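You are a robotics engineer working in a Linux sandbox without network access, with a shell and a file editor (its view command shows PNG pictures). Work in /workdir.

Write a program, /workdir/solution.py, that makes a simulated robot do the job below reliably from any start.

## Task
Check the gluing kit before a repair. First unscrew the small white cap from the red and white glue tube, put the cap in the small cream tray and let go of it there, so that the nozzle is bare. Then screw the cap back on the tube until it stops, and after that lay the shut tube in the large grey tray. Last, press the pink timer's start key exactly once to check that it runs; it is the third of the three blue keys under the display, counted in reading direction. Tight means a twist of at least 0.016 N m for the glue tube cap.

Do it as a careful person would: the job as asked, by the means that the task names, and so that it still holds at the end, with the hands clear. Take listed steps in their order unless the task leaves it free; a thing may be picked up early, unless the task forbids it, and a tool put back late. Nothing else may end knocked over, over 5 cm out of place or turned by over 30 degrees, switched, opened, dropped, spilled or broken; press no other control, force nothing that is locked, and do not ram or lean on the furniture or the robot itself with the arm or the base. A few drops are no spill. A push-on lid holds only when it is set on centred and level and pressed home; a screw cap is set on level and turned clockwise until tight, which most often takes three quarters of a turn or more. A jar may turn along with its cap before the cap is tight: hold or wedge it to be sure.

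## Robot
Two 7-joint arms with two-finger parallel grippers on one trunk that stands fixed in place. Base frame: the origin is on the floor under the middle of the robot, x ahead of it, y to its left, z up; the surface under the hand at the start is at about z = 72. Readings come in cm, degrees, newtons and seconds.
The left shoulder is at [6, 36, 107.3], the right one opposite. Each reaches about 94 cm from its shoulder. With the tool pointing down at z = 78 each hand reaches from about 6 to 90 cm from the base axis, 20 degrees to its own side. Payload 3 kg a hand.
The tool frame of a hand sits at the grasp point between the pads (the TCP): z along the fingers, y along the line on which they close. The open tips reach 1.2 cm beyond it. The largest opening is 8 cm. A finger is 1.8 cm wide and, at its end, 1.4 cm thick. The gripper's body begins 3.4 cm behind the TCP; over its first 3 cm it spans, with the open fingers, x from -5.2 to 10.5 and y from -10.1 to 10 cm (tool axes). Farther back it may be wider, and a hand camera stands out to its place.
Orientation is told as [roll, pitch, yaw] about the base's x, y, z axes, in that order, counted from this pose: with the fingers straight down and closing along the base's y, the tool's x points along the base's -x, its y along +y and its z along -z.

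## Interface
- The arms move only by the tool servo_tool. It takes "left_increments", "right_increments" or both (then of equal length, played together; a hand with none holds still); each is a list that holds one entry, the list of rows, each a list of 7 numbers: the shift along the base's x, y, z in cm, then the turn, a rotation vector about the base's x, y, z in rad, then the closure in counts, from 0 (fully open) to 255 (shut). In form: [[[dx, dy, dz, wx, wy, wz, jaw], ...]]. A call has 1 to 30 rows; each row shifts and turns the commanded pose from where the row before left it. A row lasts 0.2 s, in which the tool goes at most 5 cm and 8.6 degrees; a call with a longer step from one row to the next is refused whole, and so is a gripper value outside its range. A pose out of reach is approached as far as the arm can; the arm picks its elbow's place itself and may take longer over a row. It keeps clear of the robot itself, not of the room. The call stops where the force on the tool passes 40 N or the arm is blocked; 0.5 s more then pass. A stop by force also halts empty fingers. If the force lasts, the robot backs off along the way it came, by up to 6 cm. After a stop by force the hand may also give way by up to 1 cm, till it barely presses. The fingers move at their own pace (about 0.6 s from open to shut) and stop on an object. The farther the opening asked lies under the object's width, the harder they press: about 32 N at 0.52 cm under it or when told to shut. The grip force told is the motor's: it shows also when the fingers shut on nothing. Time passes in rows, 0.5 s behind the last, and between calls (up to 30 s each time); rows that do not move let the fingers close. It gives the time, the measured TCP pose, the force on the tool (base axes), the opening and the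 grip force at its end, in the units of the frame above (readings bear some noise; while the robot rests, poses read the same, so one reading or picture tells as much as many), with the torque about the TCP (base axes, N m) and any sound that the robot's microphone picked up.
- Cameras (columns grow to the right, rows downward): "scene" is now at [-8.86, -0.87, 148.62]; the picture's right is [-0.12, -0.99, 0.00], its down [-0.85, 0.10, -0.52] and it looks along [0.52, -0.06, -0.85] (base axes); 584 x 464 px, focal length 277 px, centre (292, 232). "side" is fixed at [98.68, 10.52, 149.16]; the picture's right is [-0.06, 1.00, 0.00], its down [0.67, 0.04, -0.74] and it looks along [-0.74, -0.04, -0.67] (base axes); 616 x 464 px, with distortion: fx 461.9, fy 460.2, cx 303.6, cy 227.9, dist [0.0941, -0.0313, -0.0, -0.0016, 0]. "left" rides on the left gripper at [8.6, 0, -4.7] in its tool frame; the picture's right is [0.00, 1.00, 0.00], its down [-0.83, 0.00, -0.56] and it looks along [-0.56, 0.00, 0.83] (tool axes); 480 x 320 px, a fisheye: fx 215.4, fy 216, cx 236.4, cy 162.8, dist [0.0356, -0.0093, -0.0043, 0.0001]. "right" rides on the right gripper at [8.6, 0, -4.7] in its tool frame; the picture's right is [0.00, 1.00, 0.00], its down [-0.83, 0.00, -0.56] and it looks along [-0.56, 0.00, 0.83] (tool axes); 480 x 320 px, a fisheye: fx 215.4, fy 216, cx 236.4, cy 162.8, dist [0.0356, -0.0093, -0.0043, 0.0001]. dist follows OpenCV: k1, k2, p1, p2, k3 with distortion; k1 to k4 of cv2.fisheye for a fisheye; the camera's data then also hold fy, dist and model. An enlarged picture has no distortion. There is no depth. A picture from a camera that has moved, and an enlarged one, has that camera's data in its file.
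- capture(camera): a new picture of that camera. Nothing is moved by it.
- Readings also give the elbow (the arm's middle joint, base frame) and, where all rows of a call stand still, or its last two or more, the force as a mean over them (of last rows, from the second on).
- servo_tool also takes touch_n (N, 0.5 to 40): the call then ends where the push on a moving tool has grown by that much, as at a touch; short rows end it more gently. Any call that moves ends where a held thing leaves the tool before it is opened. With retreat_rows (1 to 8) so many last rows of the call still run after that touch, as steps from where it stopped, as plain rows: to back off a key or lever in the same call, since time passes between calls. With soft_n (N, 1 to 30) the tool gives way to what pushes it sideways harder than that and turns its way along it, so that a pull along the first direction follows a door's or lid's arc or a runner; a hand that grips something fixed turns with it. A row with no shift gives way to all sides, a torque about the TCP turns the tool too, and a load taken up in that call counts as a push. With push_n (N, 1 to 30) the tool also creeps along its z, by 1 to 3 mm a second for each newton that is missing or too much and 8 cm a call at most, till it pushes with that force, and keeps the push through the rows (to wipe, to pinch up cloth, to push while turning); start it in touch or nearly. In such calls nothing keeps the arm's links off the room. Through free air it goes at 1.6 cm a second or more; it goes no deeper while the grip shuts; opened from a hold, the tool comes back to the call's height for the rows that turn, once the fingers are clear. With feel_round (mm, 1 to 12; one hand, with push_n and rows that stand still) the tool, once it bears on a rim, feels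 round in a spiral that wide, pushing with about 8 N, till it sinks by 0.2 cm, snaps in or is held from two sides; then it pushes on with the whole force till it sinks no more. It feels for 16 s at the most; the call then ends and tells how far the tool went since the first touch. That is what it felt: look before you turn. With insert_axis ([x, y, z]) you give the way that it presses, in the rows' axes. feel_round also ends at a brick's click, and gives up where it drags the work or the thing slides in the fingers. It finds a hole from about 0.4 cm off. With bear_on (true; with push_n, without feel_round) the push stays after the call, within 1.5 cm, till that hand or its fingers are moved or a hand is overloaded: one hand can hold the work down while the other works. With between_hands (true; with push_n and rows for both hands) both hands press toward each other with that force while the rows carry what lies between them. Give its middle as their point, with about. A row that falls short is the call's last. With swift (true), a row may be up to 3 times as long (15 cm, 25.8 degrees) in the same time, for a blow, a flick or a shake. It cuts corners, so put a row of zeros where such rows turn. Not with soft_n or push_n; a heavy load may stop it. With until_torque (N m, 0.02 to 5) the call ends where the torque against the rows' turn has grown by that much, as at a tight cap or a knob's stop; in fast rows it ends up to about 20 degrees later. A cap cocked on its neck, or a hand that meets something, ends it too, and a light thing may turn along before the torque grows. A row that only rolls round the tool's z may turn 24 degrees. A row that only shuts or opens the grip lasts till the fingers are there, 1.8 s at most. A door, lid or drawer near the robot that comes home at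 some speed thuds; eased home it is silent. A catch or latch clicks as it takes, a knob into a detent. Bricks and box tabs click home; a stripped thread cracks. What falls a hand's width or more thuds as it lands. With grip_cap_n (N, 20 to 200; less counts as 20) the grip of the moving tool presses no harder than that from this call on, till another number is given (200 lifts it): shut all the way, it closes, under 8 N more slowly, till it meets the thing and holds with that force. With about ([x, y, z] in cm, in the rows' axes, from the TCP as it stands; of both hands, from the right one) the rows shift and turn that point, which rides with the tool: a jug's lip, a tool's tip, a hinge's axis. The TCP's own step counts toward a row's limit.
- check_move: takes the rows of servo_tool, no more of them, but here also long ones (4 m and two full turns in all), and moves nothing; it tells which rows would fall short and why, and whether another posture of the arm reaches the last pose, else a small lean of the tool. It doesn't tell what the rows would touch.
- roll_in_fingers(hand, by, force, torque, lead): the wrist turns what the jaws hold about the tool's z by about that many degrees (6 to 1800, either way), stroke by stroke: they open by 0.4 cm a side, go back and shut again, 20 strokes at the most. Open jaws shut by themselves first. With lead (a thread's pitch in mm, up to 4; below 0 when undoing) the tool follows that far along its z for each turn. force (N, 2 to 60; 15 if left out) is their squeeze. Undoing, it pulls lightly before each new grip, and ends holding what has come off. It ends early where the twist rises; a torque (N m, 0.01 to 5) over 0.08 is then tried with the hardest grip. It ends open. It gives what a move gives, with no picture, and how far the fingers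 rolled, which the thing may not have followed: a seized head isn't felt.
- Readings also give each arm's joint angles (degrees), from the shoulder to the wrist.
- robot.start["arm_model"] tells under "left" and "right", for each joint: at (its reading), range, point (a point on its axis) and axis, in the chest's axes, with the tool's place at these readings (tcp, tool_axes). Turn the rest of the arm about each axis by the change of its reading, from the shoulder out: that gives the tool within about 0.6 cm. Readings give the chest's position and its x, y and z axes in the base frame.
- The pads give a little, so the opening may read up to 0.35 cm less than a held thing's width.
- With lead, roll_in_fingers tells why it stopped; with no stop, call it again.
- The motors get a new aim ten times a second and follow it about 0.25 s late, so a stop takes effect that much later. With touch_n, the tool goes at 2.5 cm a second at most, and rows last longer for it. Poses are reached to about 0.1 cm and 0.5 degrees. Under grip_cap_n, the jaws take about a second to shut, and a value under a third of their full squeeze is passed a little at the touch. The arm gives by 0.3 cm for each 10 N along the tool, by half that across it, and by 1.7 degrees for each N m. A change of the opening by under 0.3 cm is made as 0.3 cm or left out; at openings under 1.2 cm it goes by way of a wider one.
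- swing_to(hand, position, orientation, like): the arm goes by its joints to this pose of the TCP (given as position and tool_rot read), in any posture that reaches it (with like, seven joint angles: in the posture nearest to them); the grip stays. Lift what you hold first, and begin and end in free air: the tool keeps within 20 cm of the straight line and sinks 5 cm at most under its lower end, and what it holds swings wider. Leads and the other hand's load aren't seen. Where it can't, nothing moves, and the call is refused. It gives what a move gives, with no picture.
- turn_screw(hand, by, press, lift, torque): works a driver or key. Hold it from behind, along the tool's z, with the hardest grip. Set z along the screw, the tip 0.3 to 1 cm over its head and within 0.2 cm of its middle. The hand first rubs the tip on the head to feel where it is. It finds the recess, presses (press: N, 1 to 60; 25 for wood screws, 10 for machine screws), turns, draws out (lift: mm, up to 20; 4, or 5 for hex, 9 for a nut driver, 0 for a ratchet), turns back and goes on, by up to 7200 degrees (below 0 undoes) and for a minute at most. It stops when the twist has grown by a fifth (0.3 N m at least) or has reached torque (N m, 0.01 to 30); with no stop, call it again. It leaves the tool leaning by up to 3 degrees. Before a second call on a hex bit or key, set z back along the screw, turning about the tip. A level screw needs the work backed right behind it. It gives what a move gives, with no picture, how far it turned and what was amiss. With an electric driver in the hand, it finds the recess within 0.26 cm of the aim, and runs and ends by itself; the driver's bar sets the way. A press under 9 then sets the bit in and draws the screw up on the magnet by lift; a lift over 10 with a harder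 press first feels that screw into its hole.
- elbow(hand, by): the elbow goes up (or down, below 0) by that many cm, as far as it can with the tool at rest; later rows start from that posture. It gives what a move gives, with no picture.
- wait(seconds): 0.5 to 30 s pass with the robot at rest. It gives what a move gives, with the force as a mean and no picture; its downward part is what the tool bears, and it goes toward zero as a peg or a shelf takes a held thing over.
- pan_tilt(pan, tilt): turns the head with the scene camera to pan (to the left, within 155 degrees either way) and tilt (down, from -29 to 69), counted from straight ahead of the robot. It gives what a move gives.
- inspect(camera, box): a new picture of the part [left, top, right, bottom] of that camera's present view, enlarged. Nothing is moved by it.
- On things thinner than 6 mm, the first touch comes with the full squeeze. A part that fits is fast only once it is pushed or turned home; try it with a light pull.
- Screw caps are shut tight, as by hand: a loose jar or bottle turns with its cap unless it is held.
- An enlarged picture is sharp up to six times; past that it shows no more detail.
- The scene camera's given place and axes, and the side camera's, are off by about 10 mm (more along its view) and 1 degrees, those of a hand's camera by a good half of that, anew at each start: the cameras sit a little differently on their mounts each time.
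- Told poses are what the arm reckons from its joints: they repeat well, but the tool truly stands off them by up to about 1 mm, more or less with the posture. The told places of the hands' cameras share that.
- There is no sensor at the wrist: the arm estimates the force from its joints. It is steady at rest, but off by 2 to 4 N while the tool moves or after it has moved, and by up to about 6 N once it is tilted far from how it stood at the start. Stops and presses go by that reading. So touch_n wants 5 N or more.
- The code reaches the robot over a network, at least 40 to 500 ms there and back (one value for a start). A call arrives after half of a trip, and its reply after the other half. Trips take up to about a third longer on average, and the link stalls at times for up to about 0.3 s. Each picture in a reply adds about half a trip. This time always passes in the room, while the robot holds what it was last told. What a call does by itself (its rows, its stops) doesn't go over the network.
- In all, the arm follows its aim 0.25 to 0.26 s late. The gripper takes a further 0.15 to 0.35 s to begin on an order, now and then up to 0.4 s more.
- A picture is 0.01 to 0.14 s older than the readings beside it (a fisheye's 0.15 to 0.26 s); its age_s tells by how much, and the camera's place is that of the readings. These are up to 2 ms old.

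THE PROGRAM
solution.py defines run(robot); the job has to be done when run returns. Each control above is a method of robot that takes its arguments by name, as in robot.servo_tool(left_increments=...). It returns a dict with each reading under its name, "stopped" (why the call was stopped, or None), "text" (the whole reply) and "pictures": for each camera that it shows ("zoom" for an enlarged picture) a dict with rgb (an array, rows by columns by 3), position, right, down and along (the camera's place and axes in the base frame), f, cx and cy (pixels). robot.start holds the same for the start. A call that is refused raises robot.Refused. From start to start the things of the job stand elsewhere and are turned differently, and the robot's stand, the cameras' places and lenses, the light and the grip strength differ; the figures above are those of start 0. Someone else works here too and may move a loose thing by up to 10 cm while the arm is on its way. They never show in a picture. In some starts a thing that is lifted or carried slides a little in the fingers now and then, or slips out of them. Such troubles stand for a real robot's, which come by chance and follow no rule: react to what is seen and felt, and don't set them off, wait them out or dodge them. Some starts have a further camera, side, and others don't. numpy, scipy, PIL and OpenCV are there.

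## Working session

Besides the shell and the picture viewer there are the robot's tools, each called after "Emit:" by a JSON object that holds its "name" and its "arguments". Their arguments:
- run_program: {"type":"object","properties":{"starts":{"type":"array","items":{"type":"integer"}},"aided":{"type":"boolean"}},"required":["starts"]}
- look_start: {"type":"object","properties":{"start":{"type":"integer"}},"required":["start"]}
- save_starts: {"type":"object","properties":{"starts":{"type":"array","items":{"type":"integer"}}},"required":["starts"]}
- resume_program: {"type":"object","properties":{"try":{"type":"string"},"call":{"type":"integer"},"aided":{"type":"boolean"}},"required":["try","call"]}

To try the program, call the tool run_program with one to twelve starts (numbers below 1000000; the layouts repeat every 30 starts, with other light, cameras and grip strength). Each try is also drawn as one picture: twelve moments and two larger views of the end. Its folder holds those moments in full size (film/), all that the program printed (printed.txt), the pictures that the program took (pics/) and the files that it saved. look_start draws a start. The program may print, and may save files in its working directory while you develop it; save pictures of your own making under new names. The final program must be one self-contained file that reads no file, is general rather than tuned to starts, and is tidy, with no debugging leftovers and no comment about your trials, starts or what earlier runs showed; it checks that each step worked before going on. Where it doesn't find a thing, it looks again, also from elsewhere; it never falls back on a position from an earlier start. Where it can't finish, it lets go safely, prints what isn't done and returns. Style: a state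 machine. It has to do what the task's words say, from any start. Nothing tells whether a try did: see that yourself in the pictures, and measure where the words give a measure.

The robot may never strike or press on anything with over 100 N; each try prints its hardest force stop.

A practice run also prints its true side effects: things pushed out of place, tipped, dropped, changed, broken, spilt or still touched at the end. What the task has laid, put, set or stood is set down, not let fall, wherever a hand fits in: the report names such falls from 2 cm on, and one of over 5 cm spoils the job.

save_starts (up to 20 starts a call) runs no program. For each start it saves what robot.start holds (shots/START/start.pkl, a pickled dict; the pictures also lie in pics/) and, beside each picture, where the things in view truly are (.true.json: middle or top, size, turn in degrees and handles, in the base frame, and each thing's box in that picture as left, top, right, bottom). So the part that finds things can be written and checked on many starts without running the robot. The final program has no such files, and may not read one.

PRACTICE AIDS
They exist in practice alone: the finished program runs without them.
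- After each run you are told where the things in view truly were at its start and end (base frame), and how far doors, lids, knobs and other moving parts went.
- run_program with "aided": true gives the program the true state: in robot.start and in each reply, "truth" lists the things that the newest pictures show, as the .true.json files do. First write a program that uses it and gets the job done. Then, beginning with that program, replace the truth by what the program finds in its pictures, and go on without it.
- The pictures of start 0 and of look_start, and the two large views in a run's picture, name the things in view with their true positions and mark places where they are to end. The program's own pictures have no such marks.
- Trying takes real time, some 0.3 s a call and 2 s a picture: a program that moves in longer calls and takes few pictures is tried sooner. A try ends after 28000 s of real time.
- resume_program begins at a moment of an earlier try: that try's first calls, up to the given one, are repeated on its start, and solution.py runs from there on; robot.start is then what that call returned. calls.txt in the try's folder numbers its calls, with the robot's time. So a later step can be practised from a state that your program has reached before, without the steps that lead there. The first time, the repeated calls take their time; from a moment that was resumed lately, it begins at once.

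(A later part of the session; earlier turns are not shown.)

```bash
cd /workdir; ls; ls src dev runs; wc -l src/* dev/hooks.py; cat src/a_geometry.py src/b_fit.py
```

```text
__pycache__
dev
lib0.py
pics
runs
shots
solution.py
src
start0
v
dev:
aided1.py
build.sh
dv.py
fing.pkl
fing.py
fing2.py
hooks.py
last.sh
logv.py
mont.py
summ.py
t_near.py
t_search.py
tub.py
u.py

runs:
003_start1
004_start1
005_start1
006_start1
007_start1
008_start1
009_start1
010_start1
011_start1
012_start1
013_start30
013_start33
013_start39
013_start56

src:
a_geometry.py
b_fit.py
c_shapes.py
d_search.py
e_rig.py
f_job.py
   74 src/a_geometry.py
  190 src/b_fit.py
  105 src/c_shapes.py
  172 src/d_search.py
  197 src/e_rig.py
  819 src/f_job.py
   52 dev/hooks.py
 1609 total
from collections import Counter
from dataclasses import dataclass
from enum import Enum, auto
from itertools import product

import cv2
import numpy as np
from scipy.spatial.transform import Rotation

# ------------------------------------------------------------------ geometry
# Lengths are in cm and angles in degrees.  A pose is a 4 x 4 matrix.

X, Y, Z = np.eye(3)


def pose(position=(0, 0, 0), axes=np.eye(3)):
    matrix = np.eye(4)
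    matrix[:3, :3], matrix[:3, 3] = axes, position
    return matrix


def turn(axis, angle):
    return Rotation.from_rotvec(np.radians(angle) * np.asarray(axis, float)).as_matrix()


def nudge(step):
    """The pose for a shift (three numbers) and a rotation vector (up to three more)."""
    step = np.r_[step, np.zeros(6 - len(step))]
    return pose(step[:3], turn(step[3:], 1))


def inverse(matrix):
    return np.linalg.inv(matrix)


def carry(matrix, points):
    return np.asarray(points, float) @ matrix[:3, :3].T + matrix[:3, 3]


def unit(vectors):
    return vectors / (np.linalg.norm(vectors, axis=-1, keepdims=True) + 1e-12)


def frame(z_axis, x_hint):
    """Axes with the given z, and x as near to the hint as it can be."""
    z_axis = unit(np.asarray(z_axis, float))
    x_axis = unit(x_hint - z_axis * (z_axis @ x_hint))
    return np.c_[x_axis, np.cross(z_axis, x_axis), z_axis]


def heading(yaw):
    return turn(Z, yaw) @ X


def yaw_of(vector):
    return float(np.degrees(np.arctan2(vector[1], vector[0])))


def angle_between(a, b):
    return float(np.degrees(np.arccos(np.clip(unit(a) @ unit(b), -1, 1))))


def wrap(angle, lowest=-180.0, period=360.0):
    return (angle - lowest) % period + lowest


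def pointing_down(yaw, lean=0.0):
    """Tool axes with the fingers down; a lean lifts the side of the hand camera."""
    return turn(Z, yaw) @ turn(Y, lean) @ np.diag([-1.0, 1.0, -1.0])


def ball(centre, radius):
    return centre + radius * np.r_[np.eye(3), -np.eye(3)]


# ------------------------------------------------------------------ pictures

ANY_EDGE, DARK, RED, BLUE = (0, 0, 0), (-1, 0, 0), (0, 1, 0), (0, -1, 0)


def tints(rgb):
    """Brightness, redness and blueness, as logarithms so that shade matters little."""
    red, green, blue = np.moveaxis(np.log(rgb.astype(np.float32) + 25), -1, 0)
    return np.dstack([(red + green + blue) / 3, red - green, blue - green])


def gradients(image, blur):
    smooth = cv2.GaussianBlur(image, (0, 0), blur)
    return [cv2.Sobel(smooth, cv2.CV_32F, dx, 1 - dx, scale=1 / 8) for dx in (1, 0)]


def told_eye(picture):
    axes = np.array([picture[name] for name in ("right", "down", "along")], float).T
    return pose(picture["position"], Rotation.from_matrix(axes).as_matrix())


def pixels(lens, points):
    """Where points given in a camera's own axes show in its picture."""
    x, y, z = np.asarray(points, float).T
    radius = np.hypot(x, y) + 1e-9
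    if lens.get("model") == "fisheye":
        angle = np.arctan2(radius, z)
        scale = angle * np.polyval([*lens["dist"][::-1], 1], angle ** 2) / radius
    else:
        scale = 1 / np.maximum(z, 1e-3)
    return np.c_[lens["cx"] + lens["f"] * x * scale,
                 lens["cy"] + lens.get("fy", lens["f"]) * y * scale]


class View:
    """A picture, the pose of the eye that took it, and that of the hand under the eye."""

    def __init__(self, picture, eye, tool=None):
        self.lens, self.eye, self.tool = picture, eye, tool
        self.rgb = np.asarray(picture["rgb"])
        self.gradients = gradients(tints(self.rgb), 1.5)
        grain = np.median(np.linalg.norm(self.gradients[0], axis=2))
        self.faint = max(0.012, 2.5 * float(grain))

    def pixels(self, points):
        return pixels(self.lens, carry(inverse(self.eye), points))

    def edges(self, spots, normals, colours, reach, keep=6):
        """Offsets and weights of the clearest edges along the normal of each spot."""
        steps = np.arange(-reach - 1, reach + 2)
        grid = (spots[:, None] + steps[:, None] * normals[:, None]).astype(np.float32)
        gx, gy = (cv2.remap(g, grid, None, cv2.INTER_LINEAR) for g in self.gradients)
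        nx, ny = normals.T[:, :, None, None]
        coloured = colours.any(axis=1)[:, None]

        def size(gradient):
            signed = -(gradient * colours[:, None]).sum(axis=2)
            return np.where(coloured, signed, np.linalg.norm(gradient, axis=2))

        across, along = size(gx * nx + gy * ny), abs(size(gy * nx - gx * ny))
        before, here, after = across[:, :-2], across[:, 1:-1], across[:, 2:]
        strength = np.maximum(here - 1.5 * along[:, 1:-1], 0) * (here > before) * (here >= after)
        offsets = steps[1:-1] + (before - after) / np.minimum(2 * (before + after - 2 * here), -1e-9)
        best = np.argsort(-strength, axis=1)[:, :keep]
        strength = np.take_along_axis(strength, best, 1)
        faint = np.where(coloured, 2.0, 1.0) * self.faint
        return (np.take_along_axis(offsets, best, 1).clip(-reach - 1, reach + 1),
                strength ** 2 / (strength ** 2 + faint ** 2))


# -------------------------------------------------------------------- shapes
# A shape is a function of the eye's place in the shape's own frame.  It gives rows of
# twelve numbers: a point on an edge, the edge's tangent, the way out, the colour inside.

def edge_rows(points, tangents, outward, colour):
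    return np.hstack(np.broadcast_arrays(points, tangents, np.array(outward, float),
                                         np.array(colour, float)))


def line(start, end, count, outward=Z, colour=ANY_EDGE):
    start, end = np.array(start, float), np.array(end, float)
    share = (np.arange(count)[:, None] + 1) / (count + 1)
    return edge_rows(start + share * (end - start), unit(end - start), outward, colour)


def flanks(eye, low, high, count, colour=ANY_EDGE):
    """Both outlines of the band between two sections (height, x radius, y radius)."""
    low, high = np.array(low, float), np.array(high, float)
    height, a, b = (low + (np.arange(count)[:, None] + 0.5) / count * (high - low)).T
    _, slope_a, slope_b = (high - low) / (high[0] - low[0])
    towards, distance = np.arctan2(eye[1] / b, eye[0] / a), np.hypot(eye[0] / a, eye[1] / b)
    rows = []
    for side in (-1, 1):
        angle = towards + side * np.pi / 2
        for _ in range(3):
            widening = slope_a / a * np.cos(angle) ** 2 + slope_b / b * np.sin(angle) ** 2
            cosine = (1 + widening * (eye[2] - height)) / distance
            angle = towards + side * np.arccos(cosine.clip(-1, 1))
        c, s = np.cos(angle), np.sin(angle)
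        rows.append(edge_rows(np.c_[a * c, b * s, height],
                              np.c_[slope_a * c, slope_b * s, np.ones(count)],
                              np.c_[b * c, a * s, 0 * c], colour)[abs(cosine) < 0.95])
    return np.vstack(rows)


def arc(eye, height, radius, count, span=(-180, 180), outward=None, colour=ANY_EDGE):
    """Part of a circle round the z axis; the span is counted from the side of the eye."""
    share = (np.arange(count) + 0.5) / count
    angle = np.arctan2(eye[1], eye[0]) + np.radians(span[0] + share * (span[1] - span[0]))
    radial = np.c_[np.cos(angle), np.sin(angle), np.zeros(count)]
    return edge_rows(radius * radial + height * Z, np.cross(Z, radial),
                     radial if outward is None else outward, colour)


# ------------------------------------------------------------------- fitting

def edge_evidence(scene, values, spread, reach):
    """For all outline points: how they move with the values, and the edges near them."""
    nearby = [scene(values + 0.01 * step) for step in np.diag(spread)]
    slopes, offsets, weights, parts = [], [], [], []
    for index, (view, shape, placed) in enumerate(scene(values)):
        rows = shape(inverse(placed)[:3, 3])
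        points, tangents, outward, colours = np.split(rows, 4, axis=1)

        def spots_of(points, placed=placed):
            return pixels(view.lens, carry(placed, points))

        spots = spots_of(points)
        normals = unit(spots_of(points + 0.01 * tangents) - spots) @ [[0, 1], [-1, 0]]
        way_out = spots_of(points + 0.01 * outward) - spots
        normals *= np.where((normals * way_out).sum(axis=1) < 0, -1, 1)[:, None]
        seen = ((spots > 2) & (spots < np.subtract(view.rgb.shape[1::-1], 3))).all(axis=1)
        if not seen.any():
            continue
        slope = np.array([((spots_of(points, other[index][2]) - spots) * normals).sum(axis=1)
                          for other in nearby]).T[seen] / 0.01
        far = reach or int(np.clip(3 * np.linalg.norm(slope, axis=1).max(), 5, 110))
        offset, weight = view.edges(spots[seen], normals[seen], colours[seen], far)
        slopes.append(slope)
        offsets.append(offset)
        weights.append(weight)
        parts.append(np.full(len(slope), index))
    if not slopes:
        return None
    return np.vstack(slopes), np.vstack(offsets), np.vstack(weights), np.concatenate(parts)


def fit(scene, spread, search=True):
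    """Find the values, zero within their spread, that lay outlines on edges in the pictures.

    scene(values) lists (view, shape, pose of the shape in the eye's frame).
    The result is the values and, for each entry of the list, the share of its outline found.
    """
    spread = np.array(spread, float)
    random = np.random.default_rng(0)
    best = np.zeros(len(spread))
    shares = np.zeros(len(scene(best)))
    rounds = [(None, 2500, (6, 4, 3, 2)), (14, 0, (3, 2, 1.5))] if search else [(14, 0, (5, 3, 2))]
    for reach, guesses, widths in rounds + [(5, 0, (1.5, 1.2, 1.0))]:
        evidence = edge_evidence(scene, best * spread, spread, reach)
        if evidence is None:
            return best * spread, shares
        slopes, offsets, weights, parts = (a.astype(np.float32) for a in evidence)

        def matches(trials, width):
            misses = offsets - ((trials - best) @ slopes.T).astype(np.float32)[..., None]
            return weights * np.exp(-0.5 * (misses / np.float32(width)) ** 2), misses

        def ranked(trials, width):
            merit = np.concatenate([matches(some, width)[0].max(axis=2).sum(axis=1)
                                    for some in np.array_split(trials, len(trials) // 200 + 1)])
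            return trials[np.argsort(0.004 * len(slopes) * (trials ** 2).sum(axis=1) - merit)]

        trials = np.vstack([best, 1.2 * random.normal(size=(guesses, len(spread)))])
        trials = ranked(trials, widths[0])[:40]
        for width in np.repeat(widths, 3):
            match, misses = matches(trials, width)
            trust = match.max(axis=2) / (2 * width) ** 2
            miss = (match * misses).sum(axis=2) / (match.sum(axis=2) + 1e-9)
            stiffness = (slopes.T * trust[:, None]) @ slopes + np.eye(len(spread))
            pull = (trust * miss) @ slopes - trials
            trials = trials + np.linalg.solve(stiffness, pull[..., None])[..., 0]
        winner = ranked(trials, widths[-1])[0]
        found = matches(winner[None], 1.5)[0][0].max(axis=1)
        shares = np.array([found[parts == i].sum() / max(1, (parts == i).sum())
                           for i in range(len(shares))])
        best = winner
    return best * spread, shares
```

```bash
cd /workdir; cat src/c_shapes.py src/d_search.py
```

```text
MOUNT = pose((8.6, 0, -4.7), frame((-0.5625, 0, 0.8268), Y))    # a hand's camera in its tool frame
MOUNT_SPREAD = (0.3, 0.3, 0.7, 0.35, 0.35, 0.35)


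def fingers_shape(gap):
    """The black pads and grey shanks of a hand, in its tool frame."""
    finger = np.vstack([
        line((0.89, 0.05, 1.0), (0.89, 0.95, 1.0), 6, Z, DARK),
        line((0.89, 0.95, 1.0), (0.89, 0.95, -0.5), 8, Y, DARK),
        line((0.89, 1.44, 1.0), (0.89, 1.45, -0.5), 6),
        line((0.89, 0.05, -0.5), (0.89, 0.95, -0.5), 4),
        line((-0.89, 0.05, -0.5), (-0.89, 0.81, -0.5), 5, -Z, DARK),
        line((0.89, 0.95, -0.5), (-0.89, 0.81, -0.5), 6, Y, DARK),
        line((-0.89, 0.05, -0.5), (-0.89, 0.05, 1.0), 6, -Y, DARK),
        line((0.89, 1.55, -0.5), (0.89, 2.6, -2.05), 8),
        line((-0.89, 0.77, -0.5), (-0.89, 1.6, -2.05), 8)])
    finger[:, 1] += gap / 2
    both = np.vstack([finger, finger * [1, -1, 1, 1, -1, 1, 1, -1, 1, 1, 1, 1]])
    return lambda eye: both


# The tube's frame lies on the top of its neck, with z along the nozzle and y along the
# crimp.  The cap's frame lies in its mouth, with z toward its tip.
TUBE_LENGTH = 12.2      # from the top of the neck to the end of the crimp
CAP_LENGTH = 3.125
CAP_HOME = -0.62        # the height of the mouth of a tight cap


def cap_shape(eye):
    rows = [flanks(eye, (0, 0.67, 0.67), (1.0, 0.67, 0.67), 6),
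            flanks(eye, (1.7, 0.43, 0.43), (CAP_LENGTH, 0.34, 0.34), 8)]
    rows.append(arc(eye, CAP_LENGTH, 0.34, 12) if eye[2] > CAP_LENGTH
                else arc(eye, CAP_LENGTH, 0.34, 6, (-85, 85)))
    rows.append(mouth_shape(eye) if eye[2] < -1 else arc(eye, 0, 0.67, 10, (-85, 85)))
    return np.vstack(rows)


def mouth_shape(eye):
    return np.vstack([arc(eye, 0, 0.67, 18), arc(eye, 0, 0.505, 18, colour=DARK)])


def tight_cap_shape(eye):
    rows = cap_shape(eye - CAP_HOME * Z)
    rows[:, 2] += CAP_HOME
    return rows


def nozzle_shape(eye):
    return np.vstack([arc(eye, -0.62, 0.46, 8, (-80, 80)), arc(eye, 0, 0.46, 8, (100, 260)),
                      flanks(eye, (-0.62, 0.46, 0.46), (0, 0.46, 0.46), 3),
                      flanks(eye, (0.4, 0.17, 0.17), (1.8, 0.075, 0.075), 8)])


def tube_shape(eye, gripped=False):
    """The body and shoulder of the tube, which is narrower in a grip."""
    narrow, shoulder = (0.865, (1.13, 1.095)) if gripped else (1.0, (1.2, 1.2))
    crimp, tail = (-11.95, 0.07, 1.98 * narrow), (-8, 0.46, 1.7 * narrow)
    label, top = np.array((-4.6, 0.79, 1.45 * narrow)), np.array((-1.2, *shoulder))
    oval = np.array([*shoulder, 1] * 2 + [1] * 6)
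    far_side = (80, 280) if eye[2] > 3 else (-70, 70)
    return np.vstack([flanks(eye, crimp, tail, 8, RED), flanks(eye, tail, label, 7),
                      flanks(eye, label, (label + top) / 2, 4),
                      flanks(eye, (label + top) / 2, top, 6, RED),
                      line((0, -crimp[2], crimp[0]), (0, crimp[2], crimp[0]), 8, -Z, RED),
                      arc(eye, -1.2, 1, 16, (-75, 75), Z, RED) * oval,
                      arc(eye, -1.03, 1, 16, far_side) * oval])


def gripped_tube_shape(eye):
    return tube_shape(eye, gripped=True)


def rectangle(length, width, height, count, colour=ANY_EDGE):
    corners = np.array([(1, 1), (-1, 1), (-1, -1), (1, -1), (1, 1)]) * (length / 2, width / 2)
    corners = np.c_[corners, np.full(5, height)]
    return np.vstack([line(a, b, count, unit((a + b) * (1, 1, 0)), colour)
                      for a, b in zip(corners, corners[1:])])


def tray_shape(length, width, height, colour=ANY_EDGE):
    """The rim of a tray and, for each wall, the foot that can be seen."""
    rim, inner_rim, foot, inner_foot = (
        rectangle(length - less, width - less, z, 9, tint) for less, z, tint in
        ((0, height, colour), (1, height, ANY_EDGE), (0, 0, colour), (1, 0.3, ANY_EDGE)))

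    def shape(eye):
        facing = ((eye - foot[:, :3]) * foot[:, 6:9]).sum(axis=1) > 0
        return np.vstack([rim[~facing], inner_foot[~facing], inner_rim, foot[facing]])
    return shape


# The timer's frame lies on its middle key, with x up its face and z out of it.
TIMER_SLOPE = 26.0
START_KEY = np.array([0, -2.0, 0])
DISPLAY = np.array([3.12, 0, -0.22])


def timer_shape(eye):
    parts = [(arc(eye, -0.05, 0.61, 10, colour=BLUE), (0, y, 0)) for y in (-2, 0, 2)]
    parts += [(rectangle(2.5, 5.0, 0, 6, BLUE), DISPLAY),
              (np.vstack([line((0, y, -0.6), (4, y, -0.6), 8, np.sign(y) * Y, RED)
                          for y in (-3.85, 3.85)]), (0, 0, 0))]
    return np.vstack([rows + np.r_[place, np.zeros(9)] for rows, place in parts])


# ----------------------------------------------------------------- searching

TABLE = 72.0


@dataclass(frozen=True)
class Thing:
    """How a thing looks when it rests on the table."""
    name: str
    shape: object
    rest: np.ndarray        # the pose of its shape, from the spot of the table under its middle
    level: float            # the height over the table of most of its outline
    radius: float
    cell: float             # the fineness of the search
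    period: float           # the turn after which it looks the same
    spread: tuple           # how far the fit may stray from what the search gave
    looks_right: object     # a test of its colours

    def at(self, x, y, yaw):
        return pose((x, y, TABLE), turn(Z, yaw)) @ self.rest

    def spot(self, placed):
        """The point of the table under the middle of the thing, and its yaw."""
        on_table = placed @ inverse(self.rest)
        return np.r_[on_table[:2, 3], TABLE], yaw_of(on_table[:3, 0])


def tints_at(view, placed, points):
    """The tints at some points of a thing; not a number if most are out of view."""
    spots = np.rint(view.pixels(carry(placed, points))).astype(int)
    spots = spots[((spots >= 0) & (spots < view.rgb.shape[1::-1])).all(axis=1)]
    if len(spots) < len(points) / 4:
        return np.full((1, 3), np.nan)
    return tints(view.rgb[None, spots[:, 1], spots[:, 0]])[0]


def colour_at(view, placed, points):
    return np.median(tints_at(view, placed, points), axis=0)


def patch(xs, ys, zs):
    return np.array(np.meshgrid(xs, ys, zs), float).reshape(3, -1).T


def tray_colour(view, placed, length, width, height):
    """How a tray differs from the table round it: in brightness, in blueness, in gaudiness."""
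    inside = patch(np.linspace(-0.4, 0.4, 9) * length, np.linspace(-0.4, 0.4, 7) * width, [height])
    round_it = tints_at(view, placed, rectangle(length + 3 + height, width + 3 + height, 0, 12)[:, :3])
    table = np.median(round_it[np.argsort(round_it[:, 0])[len(round_it) // 2:]], axis=0)
    difference = tints_at(view, placed, inside) - table
    bright, _, blue = np.median(difference, axis=0)
    return bright, blue, np.percentile(np.hypot(difference[:, 1], difference[:, 2]), 65)


def is_cream(view, placed):
    bright, blue, gaudy = tray_colour(view, placed, 11, 8, 1.8)
    return bright > -0.3 and blue > -0.05 and gaudy < 0.15


def is_grey(view, placed):
    bright, blue, gaudy = tray_colour(view, placed, 26, 18, 5)
    return bright < 0.2 and blue > 0.02 and gaudy < 0.35


def is_red_and_white(view, placed):
    tail, label = (colour_at(view, placed, patch([0], [-0.4, 0, 0.4], np.linspace(low, high, 5)))
                   for low, high in ((-11.3, -9), (-6.3, -4.8)))
    return tail[1] > 0.3 and label[1] < 0.5 * tail[1]


def is_pink_and_blue(view, placed):
    keys = colour_at(view, placed, patch([-0.2, 0.2], [-2, 0, 2], [0]))
    face = colour_at(view, placed, patch([-0.8, 0, 0.8], [-3.1, -1, 1, 3.1], [-0.2]))
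    return face[1] > 0.1 and keys[1] < face[1] - 0.1 and keys[2] > face[2] - 0.1


def is_white(view, placed):
    body = colour_at(view, placed, patch([-0.15, 0.15], [-0.15, 0.15], np.linspace(0.4, 2.8, 7)))
    bright, red, blue = body - colour_at(view, placed, patch([-1.6, 1.6], [-1.6, 1.6], [0, 1, 2, 3]))
    return bright > -0.45 and abs(red) < 0.15 and -0.08 < blue < 0.3


FLAT = (0.5, 0.5, 0.2, 1.5, 1.5, 3)
TUBE = Thing("glue tube", tube_shape, pose((5.2, 0, 1.27), frame(turn(Y, -5) @ X, Z)),
             0.7, 7.0, 0.22, 360, (0.2, 0.4, 0.5, 3, 1.5, 4), is_red_and_white)
CREAM_TRAY = Thing("cream tray", tray_shape(11, 8, 1.8), pose(), 1.8, 6.8, 0.25, 180, FLAT, is_cream)
GREY_TRAY = Thing("grey tray", tray_shape(26, 18, 5, DARK), pose(), 5.0, 15.8, 0.4, 180, FLAT, is_grey)
TIMER = Thing("timer", timer_shape, pose((-2.6, 0, 2.35), turn(Y, -TIMER_SLOPE)),
              2.8, 4.5, 0.25, 360, (0.4, 0.4, 0.3, 1, 1, 4), is_pink_and_blue)
STANDING_CAP = Thing("standing cap", cap_shape, pose((0, 0, 0.3)),
                     1.8, 1.8, 0.08, 1, (0.15, 0.15, 0.25, 3, 3), is_white)
LYING_CAP = Thing("lying cap", cap_shape, pose((-1.55, 0, 0.8), frame(turn(Y, 4) @ X, Z)),
                  0.7, 1.8, 0.1, 360, (0.2, 0.15, 0.15, 6, 4), is_white)


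def edge_fields(view, xs, ys, level):
    """Edge directions in a top view: of any edge, of brightness and of redness."""
    grid = view.pixels(patch(xs, ys, [level])).reshape(len(ys), len(xs), 2).astype(np.float32)
    top = cv2.remap(view.rgb, grid, None, cv2.INTER_LINEAR, borderMode=cv2.BORDER_REPLICATE)
    gx, gy = gradients(tints(top), 1.0)
    slope = (gx + 1j * gy) * ((grid > 0) & (grid < view.rgb.shape[1::-1])).all(axis=2)[..., None]
    doubled = (slope ** 2).sum(axis=2)
    faint = max(0.025, 2 * float(np.median(abs(doubled))) ** 0.5)
    fields = [doubled / (abs(doubled) + faint ** 2)]
    fields += [slope[..., i] / np.hypot(abs(slope[..., i]), 2 * faint) for i in (0, 1)]
    return [[cv2.GaussianBlur(part.astype(np.float32), (0, 0), 1.0) for part in (f.real, f.imag)]
            for f in fields]


def search_tile(view, thing, centre, half_size):
    """Scores and poses of the best matches of a thing's outline in a small part of the table."""
    cell = thing.cell
    margin, half = int(1.5 * thing.radius / cell) + 2, int(half_size / cell)
    xs, ys = (middle + cell * np.arange(-half - margin, half + margin + 1) for middle in centre[:2])
    level, eye, size = TABLE + thing.level, view.eye[:3, 3], 2 * half + 1
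    fields = edge_fields(view, xs, ys, level)
    steps = max(1, round(np.radians(thing.period) * thing.radius / cell / 4))
    best, best_yaw = np.full((size, size), -1.0, np.float32), np.zeros((size, size))
    for yaw in np.arange(steps) * thing.period / steps:
        placed = thing.at(centre[0], centre[1], yaw)
        rows = thing.shape(carry(inverse(placed), eye))

        def cast(points):
            rays = carry(placed, points) - eye
            flat = eye + rays * (level - eye[2]) / rays[:, 2:] - centre
            return (flat[:, 0] + 1j * flat[:, 1]) / cell

        spots = cast(rows[:, :3])
        normals = 1j * (cast(rows[:, :3] + 0.01 * rows[:, 3:6]) - spots)
        way_out = cast(rows[:, :3] + 0.01 * rows[:, 6:9]) - spots
        normals *= np.sign((normals.conj() * way_out).real + 1e-12) / (abs(normals) + 1e-12)
        sign = rows[:, 9] + rows[:, 10]
        wanted = np.where(sign == 0, normals ** 2, -2 * sign * normals)
        kinds = (abs(rows[:, 9]) + 2 * abs(rows[:, 10])).astype(int)
        corners = np.rint(np.c_[spots.imag, spots.real]).clip(-margin, margin).astype(int) + margin
        score = np.zeros_like(best)
        for (row, column), kind, direction in zip(corners, kinds, wanted.tolist()):
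            for field, weight in zip(fields[kind], (direction.real, direction.imag)):
                score += weight / len(rows) * field[row:row + size, column:column + size]
        best_yaw[score > best] = yaw
        best = np.maximum(best, score)

    found = []
    for _ in range(6):
        row, column = np.unravel_index(best.argmax(), best.shape)
        found.append((float(best[row, column]),
                      thing.at(xs[column + margin], ys[row + margin], best_yaw[row, column])))
        cv2.circle(best, (int(column), int(row)), int(0.5 * thing.radius / cell), -1, -1)
    return found


def search(view, thing, centre, half_size):
    """Scores and poses of what looks like the thing round a point, the best first."""
    largest = 0.17 * (view.eye[2, 3] - TABLE) * (2 if thing.level < 1 else 1)
    half_size = np.broadcast_to(half_size, 2)
    counts = np.ceil(half_size / largest).astype(int)
    xs, ys = (middle + half * ((2 * np.arange(count) + 1) / count - 1)
              for middle, half, count in zip(centre, half_size, counts))
    found = [match for tile in patch(xs, ys, [TABLE])
             for match in search_tile(view, thing, tile, max(half_size / counts))]
    found.sort(key=lambda match: -match[0])
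    return [match for match in found[:24] if thing.looks_right(view, match[1])]


def refine(views, shape, placed, spread, search=True):
    """Fit a shape to some views; the pose, and the share of its outline that was found."""
    seen_from = [inverse(view.eye) @ placed for view in views]
    step, shares = fit(lambda step: [(view, shape, start @ nudge(step))
                                     for view, start in zip(views, seen_from)], spread, search)
    return placed @ nudge(step), float(shares.mean())
```

```bash
cd /workdir; cat src/e_rig.py dev/hooks.py
```

```text
# ----------------------------------------------------------------- the robot

HANDS = LEFT, RIGHT = "left", "right"
SHOULDER = {LEFT: np.array([6.0, 36.0]), RIGHT: np.array([6.0, -36.0])}
MIRROR = {LEFT: -1, RIGHT: 1}
TIP = 1.2               # the finger tips reach so far beyond the tool's origin
GRIP_FORCE = 20


class Setback(Exception):
    """A step did not work; it may be tried again."""


class Slipped(Setback):
    """What a hand held has left its fingers."""

    def __init__(self, hand):
        super().__init__(f"the {hand} hand lost what it held")
        self.hand = hand


def yaw_and_lean(tool):
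    return yaw_of(tool[:3, 1]) - 90, float(np.degrees(np.arctan2(tool[2, 0], -tool[2, 2])))


class Rig:
    """The robot, with its latest readings, its commanded poses and its cameras' true mounts."""

    def __init__(self, robot):
        self.robot = robot
        self.reading = dict(robot.start)
        self.lenses = dict(robot.start["pictures"])
        self.mount = dict.fromkeys(HANDS, MOUNT)
        self.least_gap = dict.fromkeys(HANDS)       # set while a hand holds something
        self.opening = {hand: self.gap(hand) for hand in HANDS}
        self.aim = {hand: told_eye(self.lenses[hand]) @ inverse(MOUNT) for hand in HANDS}
        self.bias = {hand: self.reading[hand + "_position"] - self.aim[hand][:3, 3] for hand in HANDS}

    def call(self, control, **arguments):
        reply = getattr(self.robot, control)(**arguments)
        if LEFT + "_position" in reply:
            self.reading = reply
        return reply

    def tool(self, hand):
        axes = Rotation.from_euler("xyz", self.reading[hand + "_tool_rot"], degrees=True).as_matrix()
        return pose(self.reading[hand + "_position"] - self.bias[hand], axes @ pointing_down(0))

    def gap(self, hand):
        return self.reading[hand + "_finger_gap"]

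    def force(self, hand):
        return np.array(self.reading.get(hand + "_mean force", self.reading[hand + "_force"]))

    def wrist(self, hand):
        return self.reading[hand + "_joint angles"][6]

    def rows(self, hand, way, step, swing):
        rows = []
        for goal in way:
            shift = goal[:3, 3] - self.aim[hand][:3, 3]
            twist = Rotation.from_matrix(goal[:3, :3] @ self.aim[hand][:3, :3].T).as_rotvec()
            count = int(np.ceil(max(np.linalg.norm(shift) / step,
                                    np.degrees(np.linalg.norm(twist)) / swing, 1)))
            rows += [np.r_[shift, twist] / count] * count
            self.aim[hand] = goal
        return rows

    def move(self, ways, step=4.5, swing=8.3, still=0, **options):
        """Lead hands through lists of poses; tells whether a touch ended the move."""
        rows = {hand: self.rows(hand, way, step, swing) for hand, way in ways.items()}
        count = max(max(map(len, rows.values())) + still, 1)
        for hand in rows:
            jaw = float(np.clip(255 * (1 - self.opening[hand] / 8), 0, 255))
            rows[hand] = [[*map(float, row), jaw]
                          for row in rows[hand] + [np.zeros(6)] * (count - len(rows[hand]))]
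        for first in range(0, count, 30):
            lists = {hand + "_increments": [some[first:first + 30]] for hand, some in rows.items()}
            try:
                stopped = self.call("servo_tool", **lists, **options)["stopped"]
            except self.robot.Refused as refusal:
                stopped = f"refused ({refusal})"
            if stopped:
                self.call("wait", seconds=0.5)
                self.aim.update({hand: self.tool(hand) for hand in rows})
            self.check_holds()
            if stopped and "touch_n" in options and "as much as was asked" in stopped:
                return True
            if stopped:
                raise Setback(f"the move was stopped: {stopped}")
        for hand in rows:
            miss = inverse(self.aim[hand]) @ self.tool(hand)
            if np.linalg.norm(miss[:3, 3]) > 1.5 or Rotation.from_matrix(miss[:3, :3]).magnitude() > 0.1:
                self.aim[hand] = self.tool(hand)
                raise Setback(f"the {hand} arm fell short of its aim")
        return False

    def check_holds(self):
        for hand, least in self.least_gap.items():
            if least and self.gap(hand) < least:
                self.least_gap[hand] = None
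                raise Slipped(hand)

    def open(self, hand, opening):
        self.least_gap[hand], self.opening[hand] = None, opening
        self.move({hand: []}, grip_cap_n=GRIP_FORCE)

    def grasp(self, hand, least, most):
        """Shut the fingers gently; tells whether they hold something of the expected width."""
        self.open(hand, 0)
        if self.gap(hand) > most:
            self.call("wait", seconds=1)
        if least < self.gap(hand) < most:
            self.least_gap[hand] = 0.6 * least
        return self.least_gap[hand] is not None

    def easy_yaw(self, hand, position, yaw, period=360):
        """Of the yaws that count as the same, the one nearest to the middle of the wrist's range."""
        middle = yaw_of(position[:2] - SHOULDER[hand]) + 45 * MIRROR[hand]
        return wrap(yaw, middle - period / 2, period)

    def route(self, hand, *stops):
        """Poses through stops (position, yaw, lean) that turn the way the wrist can go."""
        here, (yaw, lean) = self.aim[hand][:3, 3], yaw_and_lean(self.aim[hand])
        by_wrist = yaw_of(here[:2] - SHOULDER[hand]) - MIRROR[hand] * self.wrist(hand)
        last, way = np.r_[here, wrap(yaw, by_wrist - 180), lean], []
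        for position, yaw, lean in stops:
            stop = np.r_[position, yaw, lean]
            count = int(max(abs(stop - last)[3:]) // 60) + 1
            way += [pose(point[:3], pointing_down(*point[3:]))
                    for point in np.linspace(last, stop, count + 1)[1:]]
            last = stop
        return way

    def go(self, hand, position, yaw, lean=0.0, **options):
        return self.move({hand: self.route(hand, (position, yaw, lean))}, **options)

    def shift(self, hand, by, **options):
        return self.move({hand: [pose(by) @ self.aim[hand]]}, **options)

    def rise(self, hand, height):
        if self.aim[hand][2, 3] < height - 0.1:
            self.shift(hand, (height - self.aim[hand][2, 3]) * Z, step=3)

    def spin(self, hand, angle, lead=0.0, swing=23, still=0):
        """Roll a downward hand anticlockwise, seen from above; it rises by the lead each turn."""
        angles = np.linspace(0, angle, int(abs(angle) // 100) + 2)[1:]
        way = [self.aim[hand] @ nudge((0, 0, -lead * a / 360, 0, 0, -a)) for a in angles]
        self.move({hand: way}, swing=swing, still=still)

    def lower_until_borne(self, hand, depth):
        """Go down in short steps till the hand feels a rest; tells whether it did."""
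        unloaded = self.force(hand)[2]
        for _ in range(int(np.ceil(depth / 0.15))):
            self.shift(hand, -0.15 * Z, still=2)
            if self.force(hand)[2] > unloaded + 2.5:
                return True
            unloaded = min(unloaded, self.force(hand)[2])
        return False

    def look(self, camera, points=None):
        """A view of a camera, enlarged to show the given points."""
        if points is None:
            picture = self.lenses[camera] = self.call("capture", camera=camera)["pictures"][camera]
        else:
            lens = self.lenses[camera]
            eye = self.tool(camera) @ self.mount[camera] if camera in HANDS else told_eye(lens)
            spots = pixels(lens, carry(inverse(eye), points))
            size = np.array(np.shape(lens["rgb"])[1::-1])
            half = np.clip(np.ptp(spots, axis=0).max() / 2 + 6, 28, size.min() / 2 - 1)
            middle = np.clip((spots.min(axis=0) + spots.max(axis=0)) / 2, half, size - half)
            box = [int(value) for value in (*(middle - half), *(middle + half))]
            picture = self.call("inspect", camera=camera, box=box)["pictures"]["zoom"]
        if camera not in HANDS:
            return View(picture, told_eye(picture))
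        tool = told_eye(picture) @ inverse(MOUNT)
        return View(picture, tool @ self.mount[camera], tool)

    def calibrate(self):
        """Find how each hand's camera truly sits, from where it shows the empty fingers."""
        shots = {hand: [] for hand in HANDS}
        for opening in (2.4, 6.5):
            self.opening.update(dict.fromkeys(HANDS, opening))
            self.move({hand: [] for hand in HANDS})
            self.call("wait", seconds=0.5)
            for hand in HANDS:
                reach = opening / 2 + 2.4
                corners = carry(self.tool(hand), patch([-1, 1], [-reach, reach], [-1.5, 1.8]))
                shots[hand].append((self.look(hand, corners), fingers_shape(self.gap(hand))))
        for hand in HANDS:
            step, shares = fit(lambda step: [(view, shape, inverse(MOUNT @ nudge(step)))
                                             for view, shape in shots[hand]], MOUNT_SPREAD)
            if shares.mean() < 0.45:
                raise Setback(f"the {hand} camera does not show its fingers clearly")
            self.mount[hand] = MOUNT @ nudge(step)



# ======== development hooks ========
import pickle, sys, traceback, time
np.set_printoptions(precision=2, suppress=True, linewidth=200)
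REC = []; DBG = []; KNOWN = {}
def dbg(*a): DBG.append(" ".join(str(x) for x in a))
_fit = fit
OVER = []
def fit(scene, spread, search=True):
    v, sh = _fit(scene, spread, search)
    f = sys._getframe(1); who = f.f_code.co_name + "<" + f.f_back.f_code.co_name
    items = []
    for view, shape, placed in scene(v):
        rows = shape(inverse(placed)[:3, 3]); items.append((view.lens.get("n", -1), pixels(view.lens, carry(placed, rows[:, :3])).astype(np.float32)))
    OVER.append((who, sh, items))
    dbg("   fit", len(OVER) - 1, who, "pics", sorted({n for n, _ in items}), "v", v, "sh", sh)
    return v, sh
class Spy:
    def __init__(s, robot):
        s.r = robot; s.start = robot.start; s.Refused = robot.Refused; s.n = 0; s.pics = 0
        REC.append(("start", {}, robot.start))
    def __getattr__(s, name):
        def call(**k):
            o = getattr(s.r, name)(**k); s.n += 1
            for p in (o.get("pictures") or {}).values(): p["n"] = s.pics; s.pics += 1
            REC.append((name, k, o))
            f = sys._getframe(1); names = []
            while f and len(names) < 7:
                names.append(f.f_code.co_name); f = f.f_back
            who = "<".join([n for n in names if n not in ("call", "move", "run", "<module>")][:2])
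            if "left_position" in o:
                g = lambda h, n: np.array(o.get(h + "_mean " + n, o[h + "_" + n]))
                hs = "".join(h[0].upper() for h in HANDS if h + "_increments" in k)
                dbg(s.n, "%.1f" % o["clock"], who, hs, "L", np.array(o["left_position"]), "y%.0f" % o["left_tool_rot"][2], "j%.0f" % o["left_joint angles"][6], "g", o["left_finger_gap"], "F", g("left", "force").round(1), "| R", np.array(o["right_position"]).round(1), "j%.0f" % o["right_joint angles"][6], "g", o["right_finger_gap"], "F", g("right", "force").round(1), "Mz", o["right_moment"][2], o["stopped"] or "", o.get("heard") or "")
            else:
                t = {x["name"]: x for x in o.get("truth") or [] if "centre" in x}
                dbg(s.n, "pic", s.pics - 1, k["camera"], who, *[f"{n[-4:]} {t[n]['centre']} t{t[n].get('tilt')} y{t[n].get('yaw')}" for n in ("glue tube", "glue tube cap") if n in t])
            return o
        return call
_print = print
def print(*a):
    _print(*a); dbg("##", *a)
def prepare(job): pass
def run(robot):
    try:
        job = Job(Spy(robot)); prepare(job); job.run()
    except Exception:
        print(traceback.format_exc()[-900:])
    finally:
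        open("dbg.txt", "w").write("\n".join(DBG) + "\n")
        pickle.dump((REC, OVER), open("rec.pkl", "wb"))
```

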